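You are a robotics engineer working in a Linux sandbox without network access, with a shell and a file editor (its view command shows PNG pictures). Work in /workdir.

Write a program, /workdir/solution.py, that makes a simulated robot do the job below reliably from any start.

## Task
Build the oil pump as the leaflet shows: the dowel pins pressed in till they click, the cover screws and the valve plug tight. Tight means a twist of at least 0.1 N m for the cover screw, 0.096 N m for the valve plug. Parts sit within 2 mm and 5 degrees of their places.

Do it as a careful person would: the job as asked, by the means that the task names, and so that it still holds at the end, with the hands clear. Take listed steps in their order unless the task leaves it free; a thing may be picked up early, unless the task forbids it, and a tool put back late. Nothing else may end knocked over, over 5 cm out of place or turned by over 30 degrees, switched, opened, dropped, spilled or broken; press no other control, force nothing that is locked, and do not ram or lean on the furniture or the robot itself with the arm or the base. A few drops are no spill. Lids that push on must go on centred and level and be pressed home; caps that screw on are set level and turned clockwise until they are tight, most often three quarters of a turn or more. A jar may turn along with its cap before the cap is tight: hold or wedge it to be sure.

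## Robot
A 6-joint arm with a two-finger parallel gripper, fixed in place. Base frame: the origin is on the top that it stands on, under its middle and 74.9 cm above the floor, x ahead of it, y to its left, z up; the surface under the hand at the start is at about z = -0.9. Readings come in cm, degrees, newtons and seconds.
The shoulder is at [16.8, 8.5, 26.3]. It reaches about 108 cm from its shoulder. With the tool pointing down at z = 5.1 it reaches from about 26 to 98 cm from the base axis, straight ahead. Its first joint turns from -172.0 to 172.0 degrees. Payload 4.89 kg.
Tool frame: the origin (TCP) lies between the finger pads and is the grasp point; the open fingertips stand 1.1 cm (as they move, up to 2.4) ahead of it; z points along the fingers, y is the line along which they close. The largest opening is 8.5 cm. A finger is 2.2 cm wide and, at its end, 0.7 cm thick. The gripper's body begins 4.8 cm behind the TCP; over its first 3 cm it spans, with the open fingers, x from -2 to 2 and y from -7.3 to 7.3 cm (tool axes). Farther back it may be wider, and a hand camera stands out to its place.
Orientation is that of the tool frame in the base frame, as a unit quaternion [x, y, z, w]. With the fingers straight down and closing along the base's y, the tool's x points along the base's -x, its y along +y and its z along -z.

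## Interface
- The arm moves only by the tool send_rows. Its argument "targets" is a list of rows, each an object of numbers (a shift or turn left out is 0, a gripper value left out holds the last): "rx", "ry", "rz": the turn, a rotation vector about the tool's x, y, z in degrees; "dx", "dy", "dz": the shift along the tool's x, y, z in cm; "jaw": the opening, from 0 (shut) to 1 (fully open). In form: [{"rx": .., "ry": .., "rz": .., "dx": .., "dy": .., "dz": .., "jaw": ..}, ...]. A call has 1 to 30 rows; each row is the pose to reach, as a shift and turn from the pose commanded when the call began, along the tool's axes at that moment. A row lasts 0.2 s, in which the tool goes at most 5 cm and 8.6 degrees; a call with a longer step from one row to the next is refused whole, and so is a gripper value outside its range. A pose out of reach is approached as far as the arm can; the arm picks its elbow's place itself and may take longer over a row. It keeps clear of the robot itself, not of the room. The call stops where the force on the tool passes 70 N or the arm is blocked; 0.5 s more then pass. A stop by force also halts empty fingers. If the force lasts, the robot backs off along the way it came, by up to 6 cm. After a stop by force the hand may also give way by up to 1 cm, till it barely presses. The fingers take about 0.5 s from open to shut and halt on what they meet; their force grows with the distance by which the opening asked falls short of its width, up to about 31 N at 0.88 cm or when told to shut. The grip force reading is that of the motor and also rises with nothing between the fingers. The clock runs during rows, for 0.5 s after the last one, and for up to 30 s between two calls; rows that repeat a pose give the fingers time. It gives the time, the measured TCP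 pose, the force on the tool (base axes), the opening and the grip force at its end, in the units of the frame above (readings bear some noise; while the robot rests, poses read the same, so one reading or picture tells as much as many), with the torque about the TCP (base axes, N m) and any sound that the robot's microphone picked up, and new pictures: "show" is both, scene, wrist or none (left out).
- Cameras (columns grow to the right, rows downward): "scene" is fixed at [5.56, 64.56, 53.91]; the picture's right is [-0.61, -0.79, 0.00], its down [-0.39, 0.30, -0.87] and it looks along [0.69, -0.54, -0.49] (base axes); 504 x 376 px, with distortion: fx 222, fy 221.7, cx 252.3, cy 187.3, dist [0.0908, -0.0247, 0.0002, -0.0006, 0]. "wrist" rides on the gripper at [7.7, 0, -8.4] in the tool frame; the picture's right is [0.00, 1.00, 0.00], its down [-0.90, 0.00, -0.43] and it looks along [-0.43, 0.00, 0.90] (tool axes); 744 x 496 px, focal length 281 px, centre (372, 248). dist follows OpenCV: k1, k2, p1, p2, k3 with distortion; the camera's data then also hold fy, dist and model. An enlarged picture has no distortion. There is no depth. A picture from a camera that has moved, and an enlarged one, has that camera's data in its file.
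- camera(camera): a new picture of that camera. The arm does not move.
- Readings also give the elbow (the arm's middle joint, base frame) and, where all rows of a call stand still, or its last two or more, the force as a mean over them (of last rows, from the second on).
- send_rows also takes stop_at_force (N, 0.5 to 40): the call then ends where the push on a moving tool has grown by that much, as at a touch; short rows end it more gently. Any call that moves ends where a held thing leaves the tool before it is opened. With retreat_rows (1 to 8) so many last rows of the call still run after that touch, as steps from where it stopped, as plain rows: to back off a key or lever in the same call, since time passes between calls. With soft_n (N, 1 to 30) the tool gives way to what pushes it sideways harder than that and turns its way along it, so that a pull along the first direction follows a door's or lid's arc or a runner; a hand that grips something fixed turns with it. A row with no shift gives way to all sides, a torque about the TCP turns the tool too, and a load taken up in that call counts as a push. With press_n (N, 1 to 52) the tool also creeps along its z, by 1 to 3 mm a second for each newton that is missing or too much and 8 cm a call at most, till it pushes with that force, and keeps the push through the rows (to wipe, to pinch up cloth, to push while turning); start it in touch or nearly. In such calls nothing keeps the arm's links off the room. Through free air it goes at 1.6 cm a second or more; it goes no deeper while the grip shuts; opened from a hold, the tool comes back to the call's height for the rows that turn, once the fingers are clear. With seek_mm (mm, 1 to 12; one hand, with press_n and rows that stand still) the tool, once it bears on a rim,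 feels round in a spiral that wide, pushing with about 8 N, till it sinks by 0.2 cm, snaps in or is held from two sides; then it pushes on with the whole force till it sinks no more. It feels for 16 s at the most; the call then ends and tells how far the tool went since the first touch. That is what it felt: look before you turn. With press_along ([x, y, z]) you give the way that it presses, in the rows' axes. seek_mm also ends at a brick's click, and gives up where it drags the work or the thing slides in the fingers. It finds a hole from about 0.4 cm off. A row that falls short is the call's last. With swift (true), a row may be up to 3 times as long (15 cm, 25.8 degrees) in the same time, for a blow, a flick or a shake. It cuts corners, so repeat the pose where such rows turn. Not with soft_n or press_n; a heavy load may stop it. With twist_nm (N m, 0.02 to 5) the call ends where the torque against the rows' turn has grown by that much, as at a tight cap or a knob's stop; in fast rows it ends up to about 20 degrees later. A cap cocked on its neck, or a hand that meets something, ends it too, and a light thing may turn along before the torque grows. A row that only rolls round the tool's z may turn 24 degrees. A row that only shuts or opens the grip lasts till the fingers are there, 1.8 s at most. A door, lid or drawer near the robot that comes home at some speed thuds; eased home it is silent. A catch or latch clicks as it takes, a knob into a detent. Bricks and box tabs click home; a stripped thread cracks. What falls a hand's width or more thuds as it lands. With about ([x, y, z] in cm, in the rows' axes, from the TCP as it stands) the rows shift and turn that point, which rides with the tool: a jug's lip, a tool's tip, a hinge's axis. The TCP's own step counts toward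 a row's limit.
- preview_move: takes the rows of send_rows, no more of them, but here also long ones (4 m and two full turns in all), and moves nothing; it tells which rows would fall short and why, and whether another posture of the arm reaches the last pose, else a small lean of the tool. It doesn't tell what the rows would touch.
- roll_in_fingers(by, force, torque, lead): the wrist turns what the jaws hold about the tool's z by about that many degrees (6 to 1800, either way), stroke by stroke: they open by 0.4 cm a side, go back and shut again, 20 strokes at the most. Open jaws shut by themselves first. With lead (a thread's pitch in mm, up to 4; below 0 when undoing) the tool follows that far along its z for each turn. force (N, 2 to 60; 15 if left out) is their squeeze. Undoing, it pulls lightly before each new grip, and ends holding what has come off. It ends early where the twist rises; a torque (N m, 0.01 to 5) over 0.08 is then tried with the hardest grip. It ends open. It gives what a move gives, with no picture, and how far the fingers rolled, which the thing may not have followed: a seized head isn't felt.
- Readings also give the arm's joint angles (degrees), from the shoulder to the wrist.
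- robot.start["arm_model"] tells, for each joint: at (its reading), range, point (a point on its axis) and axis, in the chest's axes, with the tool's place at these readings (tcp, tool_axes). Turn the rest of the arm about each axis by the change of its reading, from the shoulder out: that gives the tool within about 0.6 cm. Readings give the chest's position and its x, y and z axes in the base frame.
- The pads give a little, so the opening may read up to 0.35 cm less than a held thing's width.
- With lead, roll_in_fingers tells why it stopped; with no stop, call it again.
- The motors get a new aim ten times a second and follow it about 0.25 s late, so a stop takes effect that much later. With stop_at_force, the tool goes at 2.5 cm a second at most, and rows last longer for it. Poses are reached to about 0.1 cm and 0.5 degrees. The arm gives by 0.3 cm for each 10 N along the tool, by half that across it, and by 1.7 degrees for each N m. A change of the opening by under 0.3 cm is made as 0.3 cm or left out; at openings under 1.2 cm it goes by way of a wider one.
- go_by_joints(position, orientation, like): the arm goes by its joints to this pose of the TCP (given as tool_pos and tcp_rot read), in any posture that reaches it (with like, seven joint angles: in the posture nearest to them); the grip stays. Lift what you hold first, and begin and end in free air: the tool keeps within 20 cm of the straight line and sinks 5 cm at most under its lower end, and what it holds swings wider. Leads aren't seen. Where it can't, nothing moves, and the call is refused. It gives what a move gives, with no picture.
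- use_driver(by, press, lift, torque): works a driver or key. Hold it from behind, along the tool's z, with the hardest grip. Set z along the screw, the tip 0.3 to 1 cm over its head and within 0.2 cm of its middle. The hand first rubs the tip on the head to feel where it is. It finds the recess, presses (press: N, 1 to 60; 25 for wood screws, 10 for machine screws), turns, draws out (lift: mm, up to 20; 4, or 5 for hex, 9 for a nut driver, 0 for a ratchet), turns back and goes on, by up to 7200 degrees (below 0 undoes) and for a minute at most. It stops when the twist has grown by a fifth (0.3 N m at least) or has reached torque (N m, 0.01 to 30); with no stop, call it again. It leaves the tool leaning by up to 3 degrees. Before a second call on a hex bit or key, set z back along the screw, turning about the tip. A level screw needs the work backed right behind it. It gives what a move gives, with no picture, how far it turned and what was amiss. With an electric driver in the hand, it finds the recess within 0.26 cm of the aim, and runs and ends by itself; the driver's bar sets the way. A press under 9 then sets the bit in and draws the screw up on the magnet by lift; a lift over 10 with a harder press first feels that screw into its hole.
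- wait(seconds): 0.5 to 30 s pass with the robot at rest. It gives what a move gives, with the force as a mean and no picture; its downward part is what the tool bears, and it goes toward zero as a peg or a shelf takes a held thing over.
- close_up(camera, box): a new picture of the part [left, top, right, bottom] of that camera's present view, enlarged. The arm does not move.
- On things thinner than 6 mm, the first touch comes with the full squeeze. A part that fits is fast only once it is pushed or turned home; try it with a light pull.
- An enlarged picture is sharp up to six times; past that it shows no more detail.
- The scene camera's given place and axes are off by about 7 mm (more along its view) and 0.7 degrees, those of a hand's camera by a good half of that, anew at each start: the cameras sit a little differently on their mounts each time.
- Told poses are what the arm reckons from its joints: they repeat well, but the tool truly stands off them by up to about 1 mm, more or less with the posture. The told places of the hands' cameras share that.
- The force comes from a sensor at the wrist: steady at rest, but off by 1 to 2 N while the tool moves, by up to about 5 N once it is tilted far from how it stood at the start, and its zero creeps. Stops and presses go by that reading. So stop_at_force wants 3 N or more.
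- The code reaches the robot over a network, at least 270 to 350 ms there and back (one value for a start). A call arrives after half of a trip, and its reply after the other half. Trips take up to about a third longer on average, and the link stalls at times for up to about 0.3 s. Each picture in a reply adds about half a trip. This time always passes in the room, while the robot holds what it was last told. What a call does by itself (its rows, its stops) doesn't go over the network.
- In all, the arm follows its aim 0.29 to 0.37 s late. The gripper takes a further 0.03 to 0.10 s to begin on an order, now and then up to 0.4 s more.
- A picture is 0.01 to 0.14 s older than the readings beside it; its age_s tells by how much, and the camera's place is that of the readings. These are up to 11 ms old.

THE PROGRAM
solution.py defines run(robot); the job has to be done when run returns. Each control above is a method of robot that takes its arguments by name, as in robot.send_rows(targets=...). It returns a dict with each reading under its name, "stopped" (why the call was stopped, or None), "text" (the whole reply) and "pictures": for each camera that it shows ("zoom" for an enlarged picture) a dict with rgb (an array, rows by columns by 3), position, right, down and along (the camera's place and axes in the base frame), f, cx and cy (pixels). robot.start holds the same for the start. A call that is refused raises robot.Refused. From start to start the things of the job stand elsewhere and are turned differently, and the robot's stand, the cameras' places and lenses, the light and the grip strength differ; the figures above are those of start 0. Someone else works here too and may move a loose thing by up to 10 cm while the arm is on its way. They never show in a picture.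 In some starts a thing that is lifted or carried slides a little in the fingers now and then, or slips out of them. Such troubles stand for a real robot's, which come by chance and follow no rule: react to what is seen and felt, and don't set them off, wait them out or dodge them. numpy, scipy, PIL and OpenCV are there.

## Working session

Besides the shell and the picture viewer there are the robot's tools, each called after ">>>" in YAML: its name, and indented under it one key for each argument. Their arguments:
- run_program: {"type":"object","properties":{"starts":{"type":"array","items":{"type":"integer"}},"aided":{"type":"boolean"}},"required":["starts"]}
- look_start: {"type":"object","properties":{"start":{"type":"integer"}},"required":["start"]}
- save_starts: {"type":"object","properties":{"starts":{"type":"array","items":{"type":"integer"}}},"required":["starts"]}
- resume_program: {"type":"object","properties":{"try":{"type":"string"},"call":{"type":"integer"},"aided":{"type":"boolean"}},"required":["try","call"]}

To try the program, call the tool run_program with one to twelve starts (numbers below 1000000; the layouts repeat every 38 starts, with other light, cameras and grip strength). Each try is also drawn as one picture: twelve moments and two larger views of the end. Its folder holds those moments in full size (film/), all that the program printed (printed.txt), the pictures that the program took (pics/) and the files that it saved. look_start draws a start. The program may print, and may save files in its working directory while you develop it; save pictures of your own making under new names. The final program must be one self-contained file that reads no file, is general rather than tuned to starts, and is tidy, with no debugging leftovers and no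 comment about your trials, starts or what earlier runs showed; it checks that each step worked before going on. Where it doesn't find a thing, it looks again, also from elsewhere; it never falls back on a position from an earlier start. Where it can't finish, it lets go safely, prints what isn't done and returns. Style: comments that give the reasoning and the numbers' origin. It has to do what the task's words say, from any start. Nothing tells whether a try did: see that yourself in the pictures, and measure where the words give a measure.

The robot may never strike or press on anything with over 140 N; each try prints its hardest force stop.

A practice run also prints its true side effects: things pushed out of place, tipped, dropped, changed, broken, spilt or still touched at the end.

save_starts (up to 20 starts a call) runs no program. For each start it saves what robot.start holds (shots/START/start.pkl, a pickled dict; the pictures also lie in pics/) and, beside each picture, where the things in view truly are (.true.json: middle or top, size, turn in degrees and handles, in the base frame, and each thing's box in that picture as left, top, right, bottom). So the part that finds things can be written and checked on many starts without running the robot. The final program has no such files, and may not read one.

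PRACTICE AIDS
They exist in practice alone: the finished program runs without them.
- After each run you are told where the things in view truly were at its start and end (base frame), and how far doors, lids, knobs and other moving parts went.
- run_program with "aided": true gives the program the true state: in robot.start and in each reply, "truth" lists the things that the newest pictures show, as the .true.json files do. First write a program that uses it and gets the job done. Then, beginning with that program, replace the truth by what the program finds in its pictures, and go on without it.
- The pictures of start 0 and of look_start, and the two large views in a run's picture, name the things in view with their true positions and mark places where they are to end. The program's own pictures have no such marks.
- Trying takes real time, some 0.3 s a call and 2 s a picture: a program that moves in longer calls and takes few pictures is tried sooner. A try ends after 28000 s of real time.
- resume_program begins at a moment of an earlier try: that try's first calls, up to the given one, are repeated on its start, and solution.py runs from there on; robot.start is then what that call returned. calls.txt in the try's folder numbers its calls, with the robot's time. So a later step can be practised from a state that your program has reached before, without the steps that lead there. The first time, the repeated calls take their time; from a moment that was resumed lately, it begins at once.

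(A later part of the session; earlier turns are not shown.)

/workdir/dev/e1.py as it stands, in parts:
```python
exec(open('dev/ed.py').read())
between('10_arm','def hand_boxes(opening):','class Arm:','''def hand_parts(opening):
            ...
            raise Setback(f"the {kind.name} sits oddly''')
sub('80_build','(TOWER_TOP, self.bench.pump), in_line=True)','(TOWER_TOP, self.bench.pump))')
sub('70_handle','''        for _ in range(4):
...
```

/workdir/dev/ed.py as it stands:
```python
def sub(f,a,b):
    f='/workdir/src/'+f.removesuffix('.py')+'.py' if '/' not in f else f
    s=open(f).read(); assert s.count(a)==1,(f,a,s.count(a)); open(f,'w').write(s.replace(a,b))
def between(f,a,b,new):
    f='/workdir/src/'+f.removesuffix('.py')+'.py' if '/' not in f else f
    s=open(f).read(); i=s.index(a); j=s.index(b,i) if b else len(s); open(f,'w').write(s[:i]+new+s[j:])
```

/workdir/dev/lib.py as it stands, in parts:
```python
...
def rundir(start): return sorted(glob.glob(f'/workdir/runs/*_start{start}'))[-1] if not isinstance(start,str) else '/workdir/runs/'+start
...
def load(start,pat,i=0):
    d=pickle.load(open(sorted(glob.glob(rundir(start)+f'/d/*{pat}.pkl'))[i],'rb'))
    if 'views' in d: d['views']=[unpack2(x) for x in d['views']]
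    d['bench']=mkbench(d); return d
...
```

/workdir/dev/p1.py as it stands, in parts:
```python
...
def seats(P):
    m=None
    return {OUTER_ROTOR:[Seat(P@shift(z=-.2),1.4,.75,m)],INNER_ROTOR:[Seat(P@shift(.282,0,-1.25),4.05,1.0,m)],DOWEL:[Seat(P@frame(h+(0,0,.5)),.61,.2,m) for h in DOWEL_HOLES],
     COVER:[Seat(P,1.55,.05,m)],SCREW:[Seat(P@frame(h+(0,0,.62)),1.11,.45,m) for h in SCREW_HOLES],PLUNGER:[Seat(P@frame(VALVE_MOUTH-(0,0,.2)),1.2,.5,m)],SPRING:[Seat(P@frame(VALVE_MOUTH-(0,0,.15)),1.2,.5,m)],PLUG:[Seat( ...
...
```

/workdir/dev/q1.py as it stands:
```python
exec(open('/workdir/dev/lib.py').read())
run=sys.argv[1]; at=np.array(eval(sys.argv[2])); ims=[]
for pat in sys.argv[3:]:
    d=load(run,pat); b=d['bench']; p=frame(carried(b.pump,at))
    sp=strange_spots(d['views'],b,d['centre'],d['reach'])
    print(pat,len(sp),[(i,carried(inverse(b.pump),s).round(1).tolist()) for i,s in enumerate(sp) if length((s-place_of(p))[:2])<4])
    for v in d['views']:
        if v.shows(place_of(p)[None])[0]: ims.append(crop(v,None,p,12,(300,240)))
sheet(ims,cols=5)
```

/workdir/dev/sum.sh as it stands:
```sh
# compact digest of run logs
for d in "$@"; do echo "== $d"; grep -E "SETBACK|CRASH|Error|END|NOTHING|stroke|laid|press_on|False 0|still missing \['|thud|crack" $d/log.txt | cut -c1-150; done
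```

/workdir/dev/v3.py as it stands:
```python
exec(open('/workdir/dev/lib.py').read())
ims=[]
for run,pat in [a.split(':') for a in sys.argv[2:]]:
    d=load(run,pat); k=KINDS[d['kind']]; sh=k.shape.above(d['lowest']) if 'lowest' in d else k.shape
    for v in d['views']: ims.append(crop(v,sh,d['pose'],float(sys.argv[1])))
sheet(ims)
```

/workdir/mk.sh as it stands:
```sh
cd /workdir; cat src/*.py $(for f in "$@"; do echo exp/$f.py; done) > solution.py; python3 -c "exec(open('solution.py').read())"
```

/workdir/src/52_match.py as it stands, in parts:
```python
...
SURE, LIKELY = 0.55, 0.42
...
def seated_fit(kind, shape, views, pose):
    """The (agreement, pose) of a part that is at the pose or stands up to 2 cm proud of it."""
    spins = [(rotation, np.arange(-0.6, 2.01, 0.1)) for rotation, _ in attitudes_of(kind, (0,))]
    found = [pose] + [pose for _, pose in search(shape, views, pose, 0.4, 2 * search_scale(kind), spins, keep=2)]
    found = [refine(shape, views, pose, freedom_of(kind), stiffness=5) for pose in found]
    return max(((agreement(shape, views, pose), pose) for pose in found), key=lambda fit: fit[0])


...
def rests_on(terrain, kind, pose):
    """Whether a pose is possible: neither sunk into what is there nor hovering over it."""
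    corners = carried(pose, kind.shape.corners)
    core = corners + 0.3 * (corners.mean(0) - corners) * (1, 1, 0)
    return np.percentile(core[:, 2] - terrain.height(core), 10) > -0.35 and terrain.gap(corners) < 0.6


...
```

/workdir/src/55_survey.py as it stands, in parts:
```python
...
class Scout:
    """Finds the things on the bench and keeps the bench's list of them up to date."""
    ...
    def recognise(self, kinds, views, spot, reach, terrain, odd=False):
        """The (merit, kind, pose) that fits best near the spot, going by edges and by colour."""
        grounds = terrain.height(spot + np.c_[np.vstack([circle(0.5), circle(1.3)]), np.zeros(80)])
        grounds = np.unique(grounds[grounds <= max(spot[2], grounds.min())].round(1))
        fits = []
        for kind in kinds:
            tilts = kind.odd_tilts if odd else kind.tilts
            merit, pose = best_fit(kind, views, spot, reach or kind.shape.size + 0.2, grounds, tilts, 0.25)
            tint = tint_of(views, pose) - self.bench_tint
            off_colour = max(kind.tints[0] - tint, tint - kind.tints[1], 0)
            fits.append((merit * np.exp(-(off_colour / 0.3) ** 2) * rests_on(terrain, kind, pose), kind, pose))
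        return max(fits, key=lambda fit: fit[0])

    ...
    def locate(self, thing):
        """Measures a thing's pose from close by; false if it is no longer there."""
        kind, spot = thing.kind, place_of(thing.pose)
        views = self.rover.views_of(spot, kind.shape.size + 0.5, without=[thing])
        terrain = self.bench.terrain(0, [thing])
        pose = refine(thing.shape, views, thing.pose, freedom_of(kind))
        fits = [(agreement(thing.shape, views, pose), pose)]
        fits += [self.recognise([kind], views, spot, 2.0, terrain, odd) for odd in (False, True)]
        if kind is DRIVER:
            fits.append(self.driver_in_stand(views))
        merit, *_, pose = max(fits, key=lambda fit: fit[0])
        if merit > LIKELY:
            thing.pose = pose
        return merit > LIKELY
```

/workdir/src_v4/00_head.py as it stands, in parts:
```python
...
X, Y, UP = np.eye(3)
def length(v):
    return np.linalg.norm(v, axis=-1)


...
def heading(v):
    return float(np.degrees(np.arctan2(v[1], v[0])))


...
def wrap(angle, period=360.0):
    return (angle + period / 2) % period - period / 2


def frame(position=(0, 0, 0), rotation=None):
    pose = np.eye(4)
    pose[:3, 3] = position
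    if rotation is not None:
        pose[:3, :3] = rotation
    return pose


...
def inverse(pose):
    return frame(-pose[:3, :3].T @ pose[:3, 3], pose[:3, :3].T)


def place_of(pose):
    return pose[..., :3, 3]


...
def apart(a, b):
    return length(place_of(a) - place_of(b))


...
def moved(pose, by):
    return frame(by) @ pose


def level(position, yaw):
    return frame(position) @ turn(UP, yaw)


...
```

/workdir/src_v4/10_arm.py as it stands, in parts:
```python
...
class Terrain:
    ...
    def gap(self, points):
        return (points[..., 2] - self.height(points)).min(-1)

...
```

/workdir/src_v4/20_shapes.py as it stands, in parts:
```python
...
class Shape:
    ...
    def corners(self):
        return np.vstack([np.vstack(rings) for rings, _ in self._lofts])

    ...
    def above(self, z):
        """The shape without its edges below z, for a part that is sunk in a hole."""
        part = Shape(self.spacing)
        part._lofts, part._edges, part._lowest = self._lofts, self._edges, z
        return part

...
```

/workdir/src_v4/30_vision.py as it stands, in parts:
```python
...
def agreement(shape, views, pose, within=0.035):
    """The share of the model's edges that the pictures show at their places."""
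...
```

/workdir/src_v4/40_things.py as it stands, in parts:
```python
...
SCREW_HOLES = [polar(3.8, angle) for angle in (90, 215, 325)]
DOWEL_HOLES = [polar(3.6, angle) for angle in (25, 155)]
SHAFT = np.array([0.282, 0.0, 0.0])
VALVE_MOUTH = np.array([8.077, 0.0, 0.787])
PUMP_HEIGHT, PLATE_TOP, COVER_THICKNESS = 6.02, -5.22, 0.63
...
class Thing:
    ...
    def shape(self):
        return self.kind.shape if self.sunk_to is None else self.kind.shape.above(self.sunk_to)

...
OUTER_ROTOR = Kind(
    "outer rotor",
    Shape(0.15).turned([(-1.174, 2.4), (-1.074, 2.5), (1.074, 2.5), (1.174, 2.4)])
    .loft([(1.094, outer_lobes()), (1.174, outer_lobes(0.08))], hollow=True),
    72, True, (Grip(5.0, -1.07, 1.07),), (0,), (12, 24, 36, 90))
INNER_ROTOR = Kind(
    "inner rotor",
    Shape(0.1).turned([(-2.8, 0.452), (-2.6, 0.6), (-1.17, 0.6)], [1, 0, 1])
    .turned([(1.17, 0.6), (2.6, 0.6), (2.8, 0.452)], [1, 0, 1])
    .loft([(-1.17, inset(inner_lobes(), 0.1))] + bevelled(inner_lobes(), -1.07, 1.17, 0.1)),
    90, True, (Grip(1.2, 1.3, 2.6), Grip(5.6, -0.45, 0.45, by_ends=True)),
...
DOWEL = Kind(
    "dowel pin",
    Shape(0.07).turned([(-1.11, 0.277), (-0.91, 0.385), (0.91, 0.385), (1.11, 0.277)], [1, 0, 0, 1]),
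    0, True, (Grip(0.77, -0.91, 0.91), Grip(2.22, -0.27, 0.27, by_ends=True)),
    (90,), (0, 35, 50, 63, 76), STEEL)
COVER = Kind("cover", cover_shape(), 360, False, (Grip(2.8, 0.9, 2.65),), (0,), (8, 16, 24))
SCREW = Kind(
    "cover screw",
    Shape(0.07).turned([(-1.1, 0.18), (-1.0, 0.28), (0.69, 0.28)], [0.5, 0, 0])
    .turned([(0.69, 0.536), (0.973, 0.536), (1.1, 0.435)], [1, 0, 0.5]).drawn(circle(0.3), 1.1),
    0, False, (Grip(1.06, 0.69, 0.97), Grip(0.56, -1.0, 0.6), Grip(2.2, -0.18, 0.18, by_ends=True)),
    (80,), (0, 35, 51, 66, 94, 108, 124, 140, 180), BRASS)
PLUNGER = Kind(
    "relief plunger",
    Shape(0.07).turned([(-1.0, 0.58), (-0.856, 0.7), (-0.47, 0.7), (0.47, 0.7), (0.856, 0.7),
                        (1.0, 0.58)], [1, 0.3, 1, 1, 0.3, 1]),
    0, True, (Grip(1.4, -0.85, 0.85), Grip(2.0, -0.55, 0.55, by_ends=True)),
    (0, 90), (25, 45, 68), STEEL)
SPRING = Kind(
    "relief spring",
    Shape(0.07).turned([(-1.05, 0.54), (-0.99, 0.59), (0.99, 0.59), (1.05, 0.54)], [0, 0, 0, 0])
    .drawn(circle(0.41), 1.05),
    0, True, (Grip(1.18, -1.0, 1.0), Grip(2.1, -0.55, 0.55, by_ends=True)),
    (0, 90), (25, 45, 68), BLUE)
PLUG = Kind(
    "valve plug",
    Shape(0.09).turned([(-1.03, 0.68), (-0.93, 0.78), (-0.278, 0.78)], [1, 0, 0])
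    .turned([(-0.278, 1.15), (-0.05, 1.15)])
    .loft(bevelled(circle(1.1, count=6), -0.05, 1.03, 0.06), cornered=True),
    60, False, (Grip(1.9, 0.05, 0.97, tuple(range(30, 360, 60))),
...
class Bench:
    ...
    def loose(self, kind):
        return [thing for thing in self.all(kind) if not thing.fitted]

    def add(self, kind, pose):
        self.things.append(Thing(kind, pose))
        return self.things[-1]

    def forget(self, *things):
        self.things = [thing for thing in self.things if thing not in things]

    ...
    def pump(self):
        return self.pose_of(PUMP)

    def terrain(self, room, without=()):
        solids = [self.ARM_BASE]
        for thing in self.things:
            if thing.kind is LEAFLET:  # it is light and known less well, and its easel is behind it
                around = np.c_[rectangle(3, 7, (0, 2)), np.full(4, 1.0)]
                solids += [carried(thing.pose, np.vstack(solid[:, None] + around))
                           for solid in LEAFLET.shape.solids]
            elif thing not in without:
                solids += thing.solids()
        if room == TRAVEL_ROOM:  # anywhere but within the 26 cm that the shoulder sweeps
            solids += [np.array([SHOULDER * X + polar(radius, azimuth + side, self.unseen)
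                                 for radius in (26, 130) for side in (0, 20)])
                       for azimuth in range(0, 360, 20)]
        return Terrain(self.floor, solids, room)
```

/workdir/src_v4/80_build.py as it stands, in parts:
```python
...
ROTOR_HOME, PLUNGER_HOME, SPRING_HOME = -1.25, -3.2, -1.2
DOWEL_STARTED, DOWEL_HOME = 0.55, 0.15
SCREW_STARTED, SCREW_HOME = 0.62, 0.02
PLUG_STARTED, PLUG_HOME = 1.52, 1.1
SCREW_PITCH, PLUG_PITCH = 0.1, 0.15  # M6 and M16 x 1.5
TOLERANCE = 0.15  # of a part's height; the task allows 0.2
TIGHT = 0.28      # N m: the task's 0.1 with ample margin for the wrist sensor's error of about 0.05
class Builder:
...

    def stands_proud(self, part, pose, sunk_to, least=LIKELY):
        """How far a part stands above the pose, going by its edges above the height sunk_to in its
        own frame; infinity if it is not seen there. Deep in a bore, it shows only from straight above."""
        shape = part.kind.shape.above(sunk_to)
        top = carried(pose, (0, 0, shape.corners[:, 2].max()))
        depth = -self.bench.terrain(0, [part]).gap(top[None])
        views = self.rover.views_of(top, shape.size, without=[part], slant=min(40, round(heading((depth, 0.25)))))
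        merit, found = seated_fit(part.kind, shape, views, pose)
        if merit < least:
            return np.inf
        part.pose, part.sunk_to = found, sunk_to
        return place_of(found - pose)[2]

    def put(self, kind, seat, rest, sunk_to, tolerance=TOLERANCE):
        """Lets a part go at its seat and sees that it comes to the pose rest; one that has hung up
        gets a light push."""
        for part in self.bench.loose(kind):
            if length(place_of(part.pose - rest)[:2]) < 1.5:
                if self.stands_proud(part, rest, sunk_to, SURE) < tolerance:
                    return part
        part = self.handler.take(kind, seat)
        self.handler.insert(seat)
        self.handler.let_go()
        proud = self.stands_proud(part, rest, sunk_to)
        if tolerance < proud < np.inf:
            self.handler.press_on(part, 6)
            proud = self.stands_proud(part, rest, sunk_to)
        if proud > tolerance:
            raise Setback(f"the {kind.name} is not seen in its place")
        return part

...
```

```bash
cd /workdir; grep -A70 -m1 "STEP the cover" runs/043_start447/log.txt | cut -c1-200; ls runs/043_start447/d | tail -40 | tr '\n' ' '
```

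```text
[441 653] STEP the cover
[450 664]  locate cover True 0.80 [-15.02   8.14  -5.97] t0.2 h84 y-26.7 moved 0.03
[452 664]  grasp w2.8 open4.3 lean0 tilt0 cam0.0 tipmid [0.   0.   0.86]
[456 679]    hover [-0.   -0.    0.02] 0.80
[461 688]    ! None stopped in row 9: the held thing left the tool; the commanded pose is now the measured one [] [0.22 0.05 6.29] t179.7 h177 y-0.2 F[0.1, -1.1, -0.1] Tz0.01 o0.0 
[461 688] SETBACK a move ended early: stopped in row 9: the held thing left the tool; the commanded pose is now the measured one
[462 690] STEP the cover
[471 700]  seated cover 0.52 [ 0.27  0.02 -0.57] t0.4 h-51 y0.1
[480 713]  locate cover True 0.50 [ 0.26 -0.01 -0.6 ] t0.2 h-148 y0.0 moved 1.33
[482 713]  grasp w2.8 open4.3 lean0 tilt0 cam0.0 tipmid [0.  0.  1.7]
[486 721]    hover [-0.03  0.   -0.01] 0.54
[489 727] SETBACK the jaws did not close on the cover
[490 729] STEP the cover
[499 739]  seated cover 0.51 [ 0.26 -0.01 -0.57] t0.1 h38 y0.1
[508 749]  locate cover True 0.49 [ 0.25 -0.02 -0.63] t0.2 h55 y0.1 moved 0.03
[510 749]  grasp w2.8 open4.3 lean0 tilt0 cam0.0 tipmid [0.   0.   1.58]
[514 758]    hover [-0.03  0.01  0.05] 0.47
[517 764] SETBACK the jaws did not close on the cover
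[518 766] STEP the cover
[527 776]  seated cover 0.53 [ 0.28 -0.03 -0.61] t0.4 h118 y0.0
[536 788]  locate cover True 0.49 [ 0.29 -0.02 -0.59] t0.3 h145 y0.1 moved 0.06
[538 788]  grasp w2.8 open4.3 lean0 tilt0 cam0.0 tipmid [0.  0.  1.7]
[543 802]    hover [-0.02 -0.03 -0.02] 0.50
[546 809] SETBACK the jaws did not close on the cover
[547 811] STEP the cover
[556 821]  seated cover 0.51 [ 0.29  0.02 -0.57] t0.3 h-120 y0.1
[565 832]  locate cover True 0.51 [ 0.29  0.01 -0.59] t0.2 h-97 y0.1 moved 0.03
[567 832]  grasp w2.8 open4.3 lean0 tilt0 cam0.0 tipmid [0.   0.   0.86]
[571 843]    hover [ 0.02 -0.03  0.01] 0.53
[574 849] SETBACK the jaws did not close on the cover
[575 851] STEP the cover
[584 862]  seated cover 0.49 [ 0.27 -0.02 -0.55] t0.4 h101 y0.1
[593 873]  locate cover True 0.51 [ 0.28  0.   -0.61] t0.2 h143 y0.1 moved 0.03
[595 873]  grasp w2.8 open4.3 lean0 tilt0 cam-0.0 tipmid [-0.    0.    1.82]
[599 884]    hover [-0.   -0.01 -0.02] 0.52
[602 890] SETBACK the jaws did not close on the cover
[603 892] STEP the cover
[612 902]  seated cover 0.53 [ 0.25 -0.01 -0.61] t0.0 h23 y0.1
[621 912]  locate cover True 0.51 [ 0.28 -0.01 -0.6 ] t0.1 h135 y0.1 moved 0.02
[623 912]  grasp w2.8 open4.3 lean0 tilt0 cam-0.0 tipmid [-0.32  0.24  1.7 ]
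[627 922]    hover [-0.02  0.01 -0.02] 0.50
[630 929] SETBACK the jaws did not close on the cover
[631 931] STEP the cover
[640 942]  seated cover 0.46 [ 0.28 -0.03 -0.62] t0.6 h144 y0.1
[649 952]  locate cover True 0.49 [ 0.27 -0.02 -0.6 ] t0.4 h77 y0.1 moved 0.02
[651 952]  grasp w2.8 open4.3 lean0 tilt0 cam0.0 tipmid [ 0.   -0.    1.82]
[656 968]    hover [-0.   -0.01  0.01] 0.49
[659 974] SETBACK the jaws did not close on the cover
[660 976] STEP the cover
[669 988]  seated cover 0.50 [ 0.3   0.01 -0.59] t0.2 h-162 y0.0
[678 998]  locate cover True 0.50 [ 0.28  0.01 -0.61] t0.1 h-176 y0.1 moved 0.03
[680 998]  grasp w2.8 open4.3 lean15 tilt15 cam0.3 tipmid [-0.    0.04  1.7 ]
[684 1009]    hover [0.   0.   0.04] 0.56
[687 1016] SETBACK the jaws did not close on the cover
[688 1018] STEP the cover
[697 1027]  seated cover 0.54 [ 0.26 -0.03 -0.58] t0.2 h23 y0.1
[706 1037]  locate cover True 0.50 [ 0.25 -0.02 -0.61] t0.1 h59 y0.0 moved 0.05
[708 1037]  grasp w2.8 open4.3 lean15 tilt15 cam-0.3 tipmid [-0.    0.04  1.7 ]
[712 1050]    hover [-0.05  0.01 -0.04] 0.51
[715 1056] SETBACK the jaws did not close on the cover
[717 1060] END cpu 97 MB 457
0441_seat.pkl 0441_step.pkl 0450_locate.pkl 0456_hover.pkl 0462_step.pkl 0471_seat.pkl 0480_locate.pkl 0486_hover.pkl 0490_step.pkl 0499_seat.pkl 0508_locate.pkl 0514_hover.pkl 0518_step.pkl 0527_seat.pkl 0536_locate.pkl 0543_hover.pkl 0547_step.pkl 0556_seat.pkl 0565_locate.pkl 0571_hover.pkl 0575_step.pkl 0584_seat.pkl 0593_locate.pkl 0599_hover.pkl 0603_step.pkl 0612_seat.pkl 0621_locate.pkl 0627_hover.pkl 0631_step.pkl 0640_seat.pkl 0649_locate.pkl 0656_hover.pkl 0660_step.pkl 0669_seat.pkl 0678_locate.pkl 0684_hover.pkl 0688_step.pkl 0697_seat.pkl 0706_locate.pkl 0712_hover.pkl 
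```

```bash
cd /workdir && bash dev/sum.sh runs/043_start4{02,03,04,08,10,11,12,13,15,16,43} | grep -v NOTHING
```

```text
== runs/043_start402
[236 304]   still missing ['dowel pin']
[428 563]   still missing ['dowel pin']
[530 666]   still missing ['dowel pin']
[545 685]   still missing ['dowel pin']
[579 723]  stroke [ 6.28  3.26 -2.3 ] t166.0 h-102 y77.9 [-0.13  2.5   0.  ]
[598 752]  stroke [ 6.27  3.26 -2.29] t166.0 h-102 y77.5 [-0.11  2.5   0.  ]
[617 782]  stroke [ 6.27  3.2  -2.29] t166.0 h-103 y77.2 [-0.1  2.5  0. ]
[636 812]  stroke [ 6.83  3.3  -2.03] t176.0 h-102 y77.6 [-0.11  2.5   0.  ]
[663 864] SETBACK the jaws did not close on the dowel pin
[686 902] SETBACK a move ended early: stopped in row 5: the held thing left the tool; the commanded pose is now the measured one
[696 913]  locate dowel pin False 0.08 [ 34.07 -18.55  -5.62] t89.2 h103 y82.6 moved 0.00
[1225 2251] END cpu 110 MB 562
== runs/043_start403
[885 1799] END cpu 82 MB 456
== runs/043_start404
[851 1794] END cpu 78 MB 456
== runs/043_start408
[412 556] SETBACK the cover is no longer seen in its place
[423 570]  locate cover False 0.07 [-18.41  16.05  -5.99] t0.2 h-35 y172.8 moved 0.00
[896 1900] END cpu 85 MB 456
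== runs/043_start410
[322 472]  press_on dowel pin 15
[924 1975] END cpu 86 MB 455
== runs/043_start411
[355 533]  laid [ 33.97 -18.97  -5.63] t90.1 h-170 y82.0
[931 2064] END cpu 98 MB 455
== runs/043_start412
[330 438]  laid [ -6.29 -20.2   -5.6 ] t90.0 h21 y-48.8
[415 568]  laid [ -6.09 -20.99  -5.61] t89.6 h-84 y-115.9
[601 848] SETBACK the jaws did not close on the cover screw
[628 902]  laid [ -3.94 -21.73  -5.41] t79.9 h178 y-115.8
[969 1984] END cpu 98 MB 597
== runs/043_start413
[355 502]  laid [ 23.97 -21.    -5.64] t89.9 h-57 y33.1
[698 1528] SETBACK a move ended early: stopped in row 10: the held thing left the tool; the commanded pose is now the measured on
[708 1538]  locate screwdriver False 0.04 [ 3.49 17.46 -2.65] t46.1 h171 y-61.0 moved 0.00
[786 1636]   still missing ['screwdriver']
[1090 2089] END cpu 109 MB 501
== runs/043_start415
[458 669]  laid [ 24.14 -17.93  -5.62] t80.6 h-153 y-154.7
[518 769]  laid [ 24.   -18.02  -5.61] t80.5 h146 y146.6
[905 1920] END cpu 90 MB 455
== runs/043_start416
[219 305] SETBACK a move ended early: stopped in row 4: the held thing left the tool; the commanded pose is now the measured one
[229 317]  locate outer rotor False 0.14 [-9.61 -8.65 -1.97] t0.4 h34 y59.0 moved 0.00
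[349 499]  laid [-4.94 17.   -5.64] t90.1 h76 y-155.2
[370 533]    ! None stopped in row 18: the held thing left the tool; the commanded pose is now the measured on [] [1.95 3.26 8.35] t149.7 h160 y16.5 F
[370 533] SETBACK a move ended early: stopped in row 18: the held thing left the tool; the commanded pose is now the measured on
[380 545]  locate dowel pin False 0.10 [0.22 3.59 1.14] t19.4 h-119 y-174.3 moved 0.00
[533 764]  locate cover False 0.07 [-16.39   7.04  -5.97] t0.0 h-32 y-153.1 moved 0.00
[1013 2101] END cpu 85 MB 458
== runs/043_start443
[985 2114] END cpu 108 MB 454
```

```bash
cd /workdir && python3 dev/v3.py 14 043_start447:0471_seat 043_start447:0480_locate; ls runs/043_start447/film
```

```text
00_0s.png
01_41s.png
02_81s.png
03_107s.png
04_186s.png
05_265s.png
06_363s.png
07_501s.png
08_688s.png
09_805s.png
10_942s.png
11_1060s.png
```

View /workdir/pics/m.png

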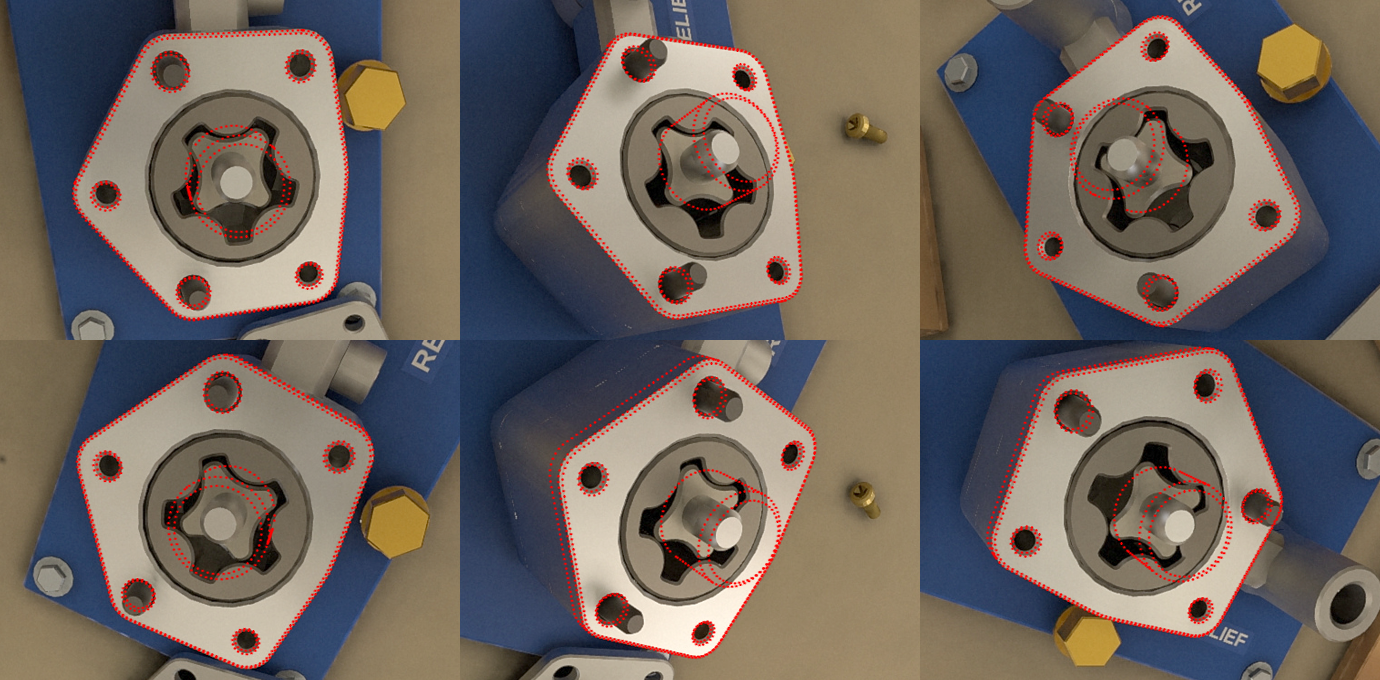

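View /workdir/runs/043_start447/film.png

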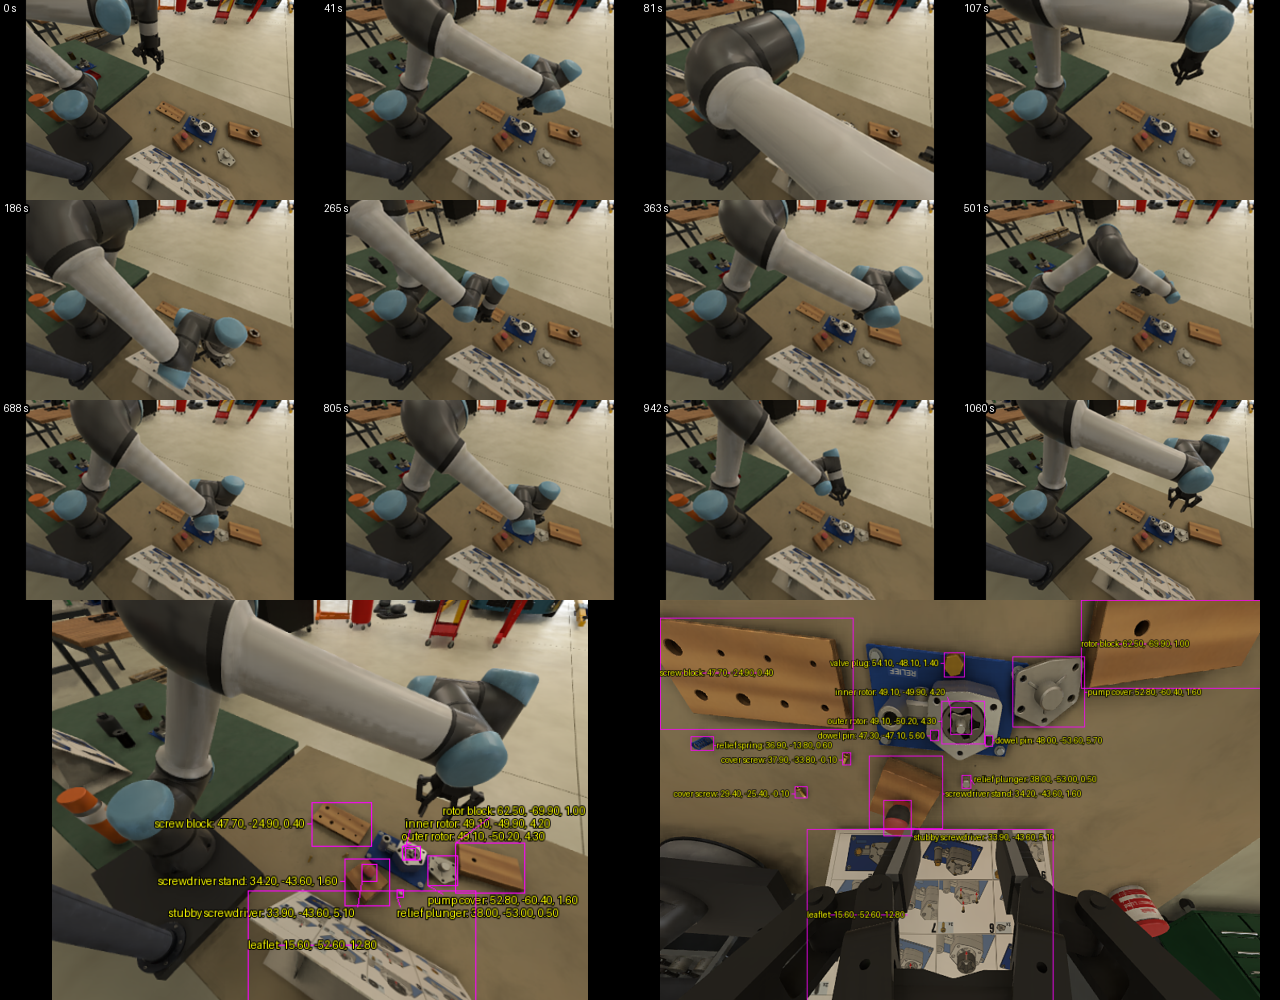

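```bash
cd /workdir && cat > dev/g1.py <<'E'
exec(open('/workdir/dev/lib.py').read())
class R: pass
def test(d,kind,place,z,sunk,yaw=0):
    b=d['bench']; b.forget(*b.loose(kind)); r=R(); r.bench=b; s=Scout(r); s.bench_tint=d['tint']; r.views_of=lambda *a,**k:d['views']
    rest=b.pump@level((place[0],place[1],z),yaw)
    m,p=seated_fit(kind,kind.shape.above(sunk),d['views'],rest)
    th=b.add(kind,moved(rest,5*UP)); th.pose=moved(th.pose,-b.terrain(0,[th]).gap(th.corners())*UP)
    ok=s.locate(th)
    return f"{kind.name[:9]} {m:.2f}/{place_of(p-rest)[2]:.1f}"+(f" LOC {agreement(kind.shape,d['views'],th.pose):.2f}" if ok else "")
for run in sys.argv[1:]:
    out=[]; seats={}
    for f in sorted(glob.glob(rundir(run)+'/d/*_seat.pkl')):
        seats.setdefault(pickle.load(open(f,'rb'))['kind'],os.path.basename(f)[:-4])
    for f in sorted(glob.glob(rundir(run)+'/d/0[012]*_examine.pkl')):
        d=pickle.load(open(f,'rb'))
        if length(d['spot']-place_of(d['things'][0][1]))<1.5: out.append(test(load(run,os.path.basename(f)[:-4]),OUTER_ROTOR,(0,0),ROTOR_HOME,1.0)); break
    d=load(run,seats['outer rotor']); yaw=heading((inverse(d['bench'].pump)@d['pose'])[:3,0])
    out.append(test(d,INNER_ROTOR,SHAFT,ROTOR_HOME,1.0,1.25*wrap(yaw,72)))
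    out.append(test(load(run,seats['inner rotor']),DOWEL,DOWEL_HOLES[0],DOWEL_STARTED,0.))
    out.append(test(load(run,seats['inner rotor']),COVER,SHAFT,0,.1))
    out.append(test(load(run,seats['cover']),SCREW,SCREW_HOLES[0],SCREW_STARTED,.3))
    out.append(test(load(run,seats['relief plunger']),SPRING,VALVE_MOUTH,SPRING_HOME,.9))
    out.append(test(load(run,seats['relief spring']),PLUG,VALVE_MOUTH,PLUG_STARTED,-.2))
    out.append(test(load(run,seats['relief spring']),PLUNGER,VALVE_MOUTH,PLUNGER_HOME,.9))
    print(run,' | '.join(out),flush=True)
E
(python3 dev/g1.py 042_start426 042_start399 043_start402 043_start403 043_start404 043_start408 > /tmp/a.txt &  python3 dev/g1.py 043_start410 043_start411 043_start412 043_start413 043_start415 043_start443 >/tmp/b.txt; wait); cat /tmp/a.txt /tmp/b.txt; grep -h "seated" runs/04[23]*/log.txt | awk '{k=($4=="cover"&&$5!="screw")?$4:$4" "$5; v=($4=="cover"&&$5!="screw")?$5:$6; print k, v}' | sort | awk '{k=$1" "$2; if(NF==2)k=$1; a[k]=a[k]" "$NF} END{for(k in a) print k, substr(a[k],1,60)}'
```

```text
042_start426 outer rot 0.30/0.1 | inner rot 0.26/-0.2 | dowel pin 0.31/-0.2 | cover 0.53/-0.6 LOC 0.53 | cover scr 0.21/-0.6 | relief sp 0.37/-0.7 LOC 0.43 | valve plu 0.29/-0.1 | relief pl 0.67/2.1
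042_start399 outer rot 0.27/0.1 | inner rot 0.25/0.0 | dowel pin 0.33/-0.7 | cover 0.54/-0.6 LOC 0.52 | cover scr 0.24/-0.6 | relief sp 0.38/-1.1 | valve plu 0.29/-0.4 | relief pl 0.53/1.8
043_start402 outer rot 0.29/0.1 | inner rot 0.23/-0.2 | dowel pin 0.35/0.9 | cover 0.56/-0.6 LOC 0.53 | cover scr 0.17/-0.6 | relief sp 0.39/-0.7 | valve plu 0.27/-0.7 | relief pl 0.68/1.9
043_start403 outer rot 0.24/0.1 | inner rot 0.24/-0.4 | dowel pin 0.33/0.4 | cover 0.50/-0.6 LOC 0.52 | cover scr 0.23/-0.7 | relief sp 0.39/-0.6 | valve plu 0.26/-0.5 | relief pl 0.58/1.7
043_start404 outer rot 0.29/0.1 | inner rot 0.27/-0.0 | dowel pin 0.26/-0.2 | cover 0.60/-0.6 | cover scr 0.20/-0.6 | relief sp 0.37/-0.7 | valve plu 0.30/-0.5 | relief pl 0.65/2.0
043_start408 outer rot 0.27/0.1 | inner rot 0.25/-0.1 | dowel pin 0.25/-0.3 | cover 0.56/-0.6 | cover scr 0.23/-0.6 | relief sp 0.39/-0.6 | valve plu 0.28/-0.6 | relief pl 0.57/1.7
043_start410 outer rot 0.28/0.1 | inner rot 0.23/-0.1 | dowel pin 0.27/-0.4 | cover 0.60/-0.6 | cover scr 0.16/-0.5 | relief sp 0.39/-0.6 | valve plu 0.28/-0.6 | relief pl 0.78/2.0
043_start411 outer rot 0.27/0.1 | inner rot 0.23/-0.1 | dowel pin 0.31/0.3 | cover 0.57/-0.6 LOC 0.55 | cover scr 0.18/-0.6 | relief sp 0.34/-0.7 | valve plu 0.28/-0.4 | relief pl 0.78/2.0
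043_start412 outer rot 0.30/0.1 | inner rot 0.26/-0.0 | dowel pin 0.24/0.4 | cover 0.58/-0.6 LOC 0.57 | cover scr 0.21/-0.6 | relief sp 0.40/-1.0 | valve plu 0.32/-0.6 | relief pl 0.80/2.0
043_start413 outer rot 0.28/0.1 | inner rot 0.21/-0.3 | dowel pin 0.32/0.6 | cover 0.54/-0.6 LOC 0.53 | cover scr 0.18/-0.6 | relief sp 0.35/-0.7 | valve plu 0.29/-0.5 | relief pl 0.53/1.8
043_start415 outer rot 0.28/0.1 | inner rot 0.21/-0.3 | dowel pin 0.24/-0.5 | cover 0.57/-0.6 LOC 0.55 | cover scr 0.18/-0.6 | relief sp 0.34/-0.6 | valve plu 0.28/-0.6 | relief pl 0.78/2.1
043_start443 outer rot 0.26/0.1 | inner rot 0.25/-0.2 | dowel pin 0.25/-0.5 | cover 0.60/-0.6 LOC 0.59 | cover scr 0.27/-0.5 | relief sp 0.38/-0.9 | valve plu 0.26/-0.7 | relief pl 0.78/2.0
dowel pin  0.62 0.67 0.69 0.71 0.72 0.72 0.73 0.73 0.73 0.74 0.74 0.74
inner rotor  0.66 0.67 0.68 0.69 0.69 0.69 0.72 0.73 0.75 0.76 0.77 0.77
outer rotor  0.72 0.73 0.73 0.78 0.78 0.78 0.79 0.79 0.79 0.80 0.80 0.80
cover screw  0.63 0.65 0.67 0.68 0.68 0.69 0.69 0.69 0.69 0.70 0.70 0.70
relief plunger  0.81 0.85 0.86 0.87 0.90 0.90 0.90 0.90 0.91 0.91 0.92 0.92
relief spring  0.71 0.71 0.73 0.74 0.74 0.75 0.77 0.77 0.78 0.78 0.79 0.79
valve plug  0.66 0.68 0.70 0.70 0.71 0.72 0.72 0.73 0.73 0.74 0.75 0.75
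cover  0.46 0.49 0.50 0.51 0.51 0.52 0.53 0.53 0.54 0.65 0.68 0.68
```

```bash
cd /workdir && cat > /tmp/e.py <<'E'
exec(open('dev/ed.py').read())
sub('40_things','''    def terrain(self, room, without=()):
''','''    def is_bare_face(self, kind, pose):
        """The pump's face has the cover's outline and holes, so it looks like a cover sunk in it."""
        return kind is COVER and apart(pose, self.pump @ frame(SHAFT - COVER_THICKNESS * UP)) < 0.3

    def terrain(self, room, without=()):
''')
sub('55_survey','''            fits.append((merit * np.exp(-(off_colour / 0.3) ** 2) * rests_on(terrain, kind, pose), kind, pose))
''','''            possible = rests_on(terrain, kind, pose) and not self.bench.is_bare_face(kind, pose)
            fits.append((merit * np.exp(-(off_colour / 0.3) ** 2) * possible, kind, pose))
''')
sub('55_survey','''        fits = [(agreement(thing.shape, views, pose), pose)]
        fits += [self.recognise([kind], views, spot, 2.0, terrain, odd) for odd in (False, True)]
''','''        fits = [self.recognise([kind], views, spot, 2.0, terrain, odd) for odd in (False, True)]
        if not self.bench.is_bare_face(kind, pose):
            fits.append((agreement(thing.shape, views, pose), pose))
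''')
sub('80_build','''    def stands_proud(self, part, pose, sunk_to, least=LIKELY):''','''    def stands_proud(self, part, pose, sunk_to):''')
sub('80_build','''        if merit < least:
''','''        if merit < SEATED or self.bench.is_bare_face(part.kind, found):
''')
sub('80_build','''self.stands_proud(part, rest, sunk_to, SURE)''','''self.stands_proud(part, rest, sunk_to)''')
sub('80_build','''TOLERANCE = 0.15  #''','''SEATED = 0.5      # pictures show over 0.6 of a seated part's edges; an empty seat mimics up to 0.4
TOLERANCE = 0.15  #''')
E
python3 /tmp/e.py; bash mk.sh dbg dbg2; echo /workdir/runs/043_start447/d/0462_step.pkl > resume.txt; sed -n 458,466p runs/043_start447/calls.txt | cut -c1-120;  grep -A45 -m1 "held thing left" runs/043_start413/log.txt | grep -v preview | cut -c1-180; grep -v preview runs/043_start402/log.txt | grep -E "examine|sort_out|missing|stroke|dowel" | cut -c1-150 | head -70
```

```text
458 683.7 s send_rows
459 685.3 s send_rows
460 685.7 s preview_move
461 688.4 s send_rows
462 690.3 s send_rows
463 690.8 s preview_move
464 692.4 s send_rows
465 692.8 s close_up
466 693.3 s preview_move
[698 1528]    ! None stopped in row 10: the held thing left the tool; the commanded pose is now the measured on [] [ 1.22 17.76  9.02] t134.6 h-8 y-68.8 F[-1.4, 0.0, -0.3] Tz-0.02 
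[698 1528] SETBACK a move ended early: stopped in row 10: the held thing left the tool; the commanded pose is now the measured on
[699 1530] STEP tightening the cover screws
[708 1538]  locate screwdriver False 0.04 [ 3.49 17.46 -2.65] t46.1 h171 y-61.0 moved 0.00
[732 1568] sort_out (16, 16) ['screwdriver']
[741 1580]  examine [13.2  1.2 -4.3] [(0.0, 'screwdriver'), (0.0, 'screwdriver')] NOTHING
[750 1591]  examine [ 6.  -3.6 -4.6] [(0.0, 'screwdriver'), (0.0, 'screwdriver')] NOTHING
[759 1602]  examine [ 6.   0.2 -1.6] [(0.0, 'screwdriver'), (0.0, 'screwdriver')] NOTHING
[768 1614]  examine [ 7.7 -3.7 -4.6] [(0.0, 'screwdriver'), (0.0, 'screwdriver')] NOTHING
[777 1624]  examine [ 12.4 -15.2  -5.4] [(0.0, 'screwdriver'), (0.0, 'screwdriver')] NOTHING
[786 1636]  examine [-13.1  -3.4  -5.4] [(0.0, 'screwdriver'), (0.0, 'screwdriver')] NOTHING
[786 1636]   still missing ['screwdriver']
[834 1672] sort_out (55, 36) ['screwdriver']
[843 1691]  examine [ 9.4 21.8 -4.7] [(0.68, 'screwdriver')] [ 9.34 21.77 -4.76] t83.3 h179 y-92.3
[843 1691]   still missing []
[852 1701]  locate screwdriver True 0.68 [ 9.35 21.76 -4.72] t83.5 h179 y-92.4 moved 0.04
[861 1711]  locate screwdriver True 0.70 [ 9.34 21.77 -4.74] t83.4 h179 y-92.2 moved 0.03
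[863 1711]  grasp w3.4 open4.9 lean30 tilt55 cam0.8 tipmid [0.03 0.25 1.24]
[867 1720]    hover [-0.02  0.02 -0.07] 0.70
[883 1746]    in hand [-0.02  0.    0.08] [1. 1. 2.] 0.69 3.47
[883 1746]    mark [ 0.    0.04 -0.01] 0.60
[885 1755]    feel False [ 0.04  0.01 -0.11] F[1.6, -1.7, 1.2] Tz-0.11 o3.47 
[897 1770]  locate screwdriver True 0.71 [18.34 13.22 -0.37] t1.6 h-82 y-171.6 moved 0.17
[906 1781]  seated cover screw 0.83 [-0.    3.81 -0.03] t0.5 h-106 y-0.0
[915 1791]  seated cover screw 0.81 [-3.13 -2.19 -0.03] t0.4 h-27 y0.0
[924 1800]  seated cover screw 0.82 [ 3.11 -2.18  0.01] t0.5 h-36 y0.0
[924 1800] STEP the relief plunger
[933 1810]  locate relief plunger True 0.86 [ 13.58 -17.18  -5.02] t0.1 h-105 y-176.6 moved 0.01
[935 1810]  grasp w1.4 open2.9 lean0 tilt0 cam-0.0 tipmid [-0.    0.   -0.05]
[939 1819]    hover [-0.01  0.03 -0.01] 0.86
[946 1830]    in hand [ 0.02  0.01 -0.05] [-0.  1. -0.] 0.82 1.36
[946 1830]    mark [0.   0.02 0.02] 0.80
[948 1835]    feel False [ 0.04 -0.    0.27] F[-0.7, -0.8, 0.0] Tz0.04 o1.36 
[959 1844]  seated relief plunger 0.86 [ 8.03  0.07 -3.13] t4.1 h-65 y0.1
[959 1844] STEP the relief spring
[968 1858]  locate relief spring True 0.78 [26.61 16.06 -4.96] t0.4 h-68 y-176.6 moved 0.07
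[970 1858]  grasp w1.18 open2.7 lean15 tilt15 cam0.3 tipmid [-0.04  0.    0.16]
[974 1869]    hover [ 0.03 -0.04  0.02] 0.83
[981 1880]    in hand [0.01 0.04 0.02] [-0. -0. -0.] 0.68 1.2
[981 1880]    mark [-0.01 -0.01  0.  ] 0.62
[983 1885]    feel False [-0.02 -0.04  0.25] F[0.7, -1.3, 0.3] Tz0.01 o1.2 
[994 1896]  seated relief spring 0.74 [ 8.14 -0.16 -1.25] t4.1 h120 y0.1
[994 1896] STEP the valve plug
[1003 1907]  locate valve plug True 0.79 [42.91 -9.71 -4.96] t0.2 h65 y-167.7 moved 0.03
[1005 1907]  grasp w1.9 open3.4 lean0 tilt0 cam-0.0 tipmid [ 0.   -0.    0.25]
[1009 1915]    hover [0.01 0.   0.  ] 0.89
[92 101] sort_out (55, 36) ['outer rotor', 'inner rotor', 'dowel pin', 'cover', 'cover screw', 'relief plunger', 'relief spring', 'valve plug']
[101 142]  examine [40.5 -4.7 -5. ] [(0.72, 'relief spring')] [40.49 -4.83 -5.01] t0.7 h-34 y-91.3
[110 153]  examine [-2.1 15.7 -5.9] [(0.72, 'cover')] [-2.06 15.57 -5.96] t0.1 h-13 y-172.9
[119 163]  examine [ 11.6 -12.6  -5. ] [(0.85, 'valve plug')] [ 11.56 -12.68  -4.95] t0.3 h-103 y-44.7
[128 175]  examine [  5.1 -18.5  -5.7] [(0.82, 'dowel pin')] [  5.11 -18.5   -5.63] t90.3 h-74 y107.2
[137 184]  examine [  3.6 -11.7  -3.1] [(0.78, 'inner rotor')] [  3.59 -11.83  -3.07] t0.3 h171 y-44.7
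[146 194]  examine [-22.1  -4.5  -2. ] [(0.8, 'outer rotor')] [-22.05  -4.54  -1.95] t0.1 h-94 y-55.7
[155 204]  examine [ 0.3  0.  -0.6] [(0.19, 'dowel pin'), (0.23, 'dowel pin')] NOTHING
[164 218]  examine [44.1 12.4 -5.6] [(0.7, 'cover screw')] [44.07 12.32 -5.63] t80.2 h-129 y-131.3
[173 229]  examine [ 4.6  8.  -5. ] [(0.81, 'relief plunger')] [ 4.64  7.92 -5.03] t0.4 h-104 y-91.3
[182 240]  examine [ 7.7 -3.5 -4.8] [(0.0, 'dowel pin'), (0.0, 'dowel pin')] NOTHING
[191 252]  examine [32.5  8.4 -5.6] [(0.66, 'cover screw')] [32.49  8.3  -5.61] t79.8 h-160 y-161.2
[200 263]  examine [ 7.6 16.5 -5.6] [(0.63, 'cover screw')] [ 7.55 16.45 -5.62] t81.4 h-110 y-111.4
[209 273]  examine [ 5.8 -0.2 -1.9] [(0.31, 'dowel pin'), (0.0, 'dowel pin')] NOTHING
[218 284]  examine [32.5 -3.5 -3.7] [(0.0, 'dowel pin'), (0.0, 'dowel pin')] NOTHING
[227 294]  examine [27.5  1.5 -3.7] [(0.0, 'dowel pin'), (0.0, 'dowel pin')] NOTHING
[236 304]  examine [13.3 13.2 -1.2] [(0.0, 'dowel pin'), (0.0, 'dowel pin')] NOTHING
[236 304]   still missing ['dowel pin']
[308 411] STEP dowel pin 1
[317 422]  locate dowel pin True 0.86 [  5.1  -18.5   -5.66] t90.2 h-74 y107.5 moved 0.03
[343 462]  seated dowel pin 0.73 [3.23 1.44 0.8 ] t2.0 h-29 y-0.0
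[368 494]  seated dowel pin 0.72 [3.29 1.5  0.16] t3.0 h170 y0.0
[368 494] STEP dowel pin 2
[383 512] sort_out (16, 16) ['dowel pin']
[392 522]  examine [ 7.9 -3.6 -4.9] [(0.0, 'dowel pin'), (0.0, 'dowel pin')] NOTHING
[401 533]  examine [ 6.5  7.2 -5.8] [(0.39, 'dowel pin'), (0.37, 'dowel pin')] NOTHING
[410 543]  examine [ 5.5 -1.6 -1.6] [(0.35, 'dowel pin'), (0.0, 'dowel pin')] NOTHING
[419 553]  examine [13.3 13.3 -1.2] [(0.0, 'dowel pin'), (0.0, 'dowel pin')] NOTHING
[428 563]  examine [ 2.9  7.5 -5.4] [(0.36, 'dowel pin'), (0.27, 'dowel pin')] NOTHING
[428 563]   still missing ['dowel pin']
[476 599] sort_out (55, 36) ['dowel pin']
[485 614]  examine [ 7.6 -3.6 -4.8] [(0.13, 'dowel pin'), (0.0, 'dowel pin')] NOTHING
[494 624]  examine [ 6.  -0.  -1.6] [(0.0, 'dowel pin'), (0.0, 'dowel pin')] NOTHING
[503 634]  examine [ 6.   7.5 -5.4] [(0.31, 'dowel pin'), (0.37, 'dowel pin')] NOTHING
[512 646]  examine [39.5 -4.  -5.4] [(0.0, 'dowel pin'), (0.0, 'dowel pin')] NOTHING
[521 657]  examine [13.3 13.2 -1.2] [(0.0, 'dowel pin'), (0.0, 'dowel pin')] NOTHING
[530 666]  examine [32.5 -3.5 -3.7] [(0.0, 'dowel pin'), (0.0, 'dowel pin')] NOTHING
[530 666]   still missing ['dowel pin']
[545 685] sort_out (16, 16) ['dowel pin']
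[545 685]   still missing ['dowel pin']
[560 704] sort_out (16, 16) ['dowel pin']
[569 714]  examine [ 6.3  1.7 -4.9] [(0.0, 'dowel pin'), (0.51, 'dowel pin')] [ 6.28  1.66 -4.71] t78.6 h8 y8.8
[569 714]   still missing []
[578 723]  locate dowel pin True 0.75 [ 6.36  1.7  -4.86] t89.8 h3 y1.9 moved 0.17
[579 723]  stroke [ 6.28  3.26 -2.3 ] t166.0 h-102 y77.9 [-0.13  2.5   0.  ]
[597 752]  locate dowel pin True 0.72 [ 6.34  1.7  -4.8 ] t90.8 h3 y-178.5 moved 1.00
[598 752]  stroke [ 6.27  3.26 -2.29] t166.0 h-102 y77.5 [-0.11  2.5   0.  ]
[616 782]  locate dowel pin True 0.65 [ 6.33  1.64 -4.81] t90.5 h2 y-179.5 moved 1.06
[617 782]  stroke [ 6.27  3.2  -2.29] t166.0 h-103 y77.2 [-0.1  2.5  0. ]
[635 812]  locate dowel pin True 0.78 [ 6.31  2.8  -4.82] t89.7 h3 y-0.2 moved 0.16
[636 812]  stroke [ 6.83  3.3  -2.03] t176.0 h-102 y77.6 [-0.11  2.5   0.  ]
[654 842]  locate dowel pin True 0.81 [ 6.26  3.78 -4.84] t90.2 h2 y-173.0 moved 0.03
[663 864] SETBACK the jaws did not close on the dowel pin
[664 866] STEP dowel pin 2
[674 879]  locate dowel pin True 0.78 [ 6.49  3.86 -4.8 ] t89.2 h70 y55.7 moved 0.25
[687 904] STEP dowel pin 2
[696 913]  locate dowel pin False 0.08 [ 34.07 -18.55  -5.62] t89.2 h103 y82.6 moved 0.00
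[711 931] sort_out (16, 16) ['dowel pin']
[720 942]  examine [ 33.4 -15.1  -5.6] [(0.81, 'dowel pin')] [ 33.35 -15.07  -5.6 ] t89.7 h-76 y-85.2
[720 942]   still missing []
[729 953]  locate dowel pin True 0.85 [ 33.33 -15.07  -5.57] t90.0 h-76 y-172.1 moved 0.03
[755 994]  seated dowel pin 0.84 [-3.25  1.47  0.72] t3.2 h-123 y-0.0
[779 1025]  seated dowel pin 0.82 [-3.28  1.45  0.16] t1.0 h-5 y0.0
```

```bash
cd /workdir && python3 dev/q1.py 043_start402 "(6.33,1.7,-4.8)" 0092_sort 0383_sort 0560_sort 0569_examine 2>&1 | head -3; python3 dev/q1.py 043_start402 "(6.33,1.7,-4.8)" 0092_sort 0383_sort 0560_sort >/dev/null
```

```text
0092_sort 49 [(34, [6.0, -0.0, -1.6])]
0383_sort 7 [(2, [5.5, -1.6, -1.6])]
0560_sort 4 [(0, [5.8, 0.6, -1.6])]
```

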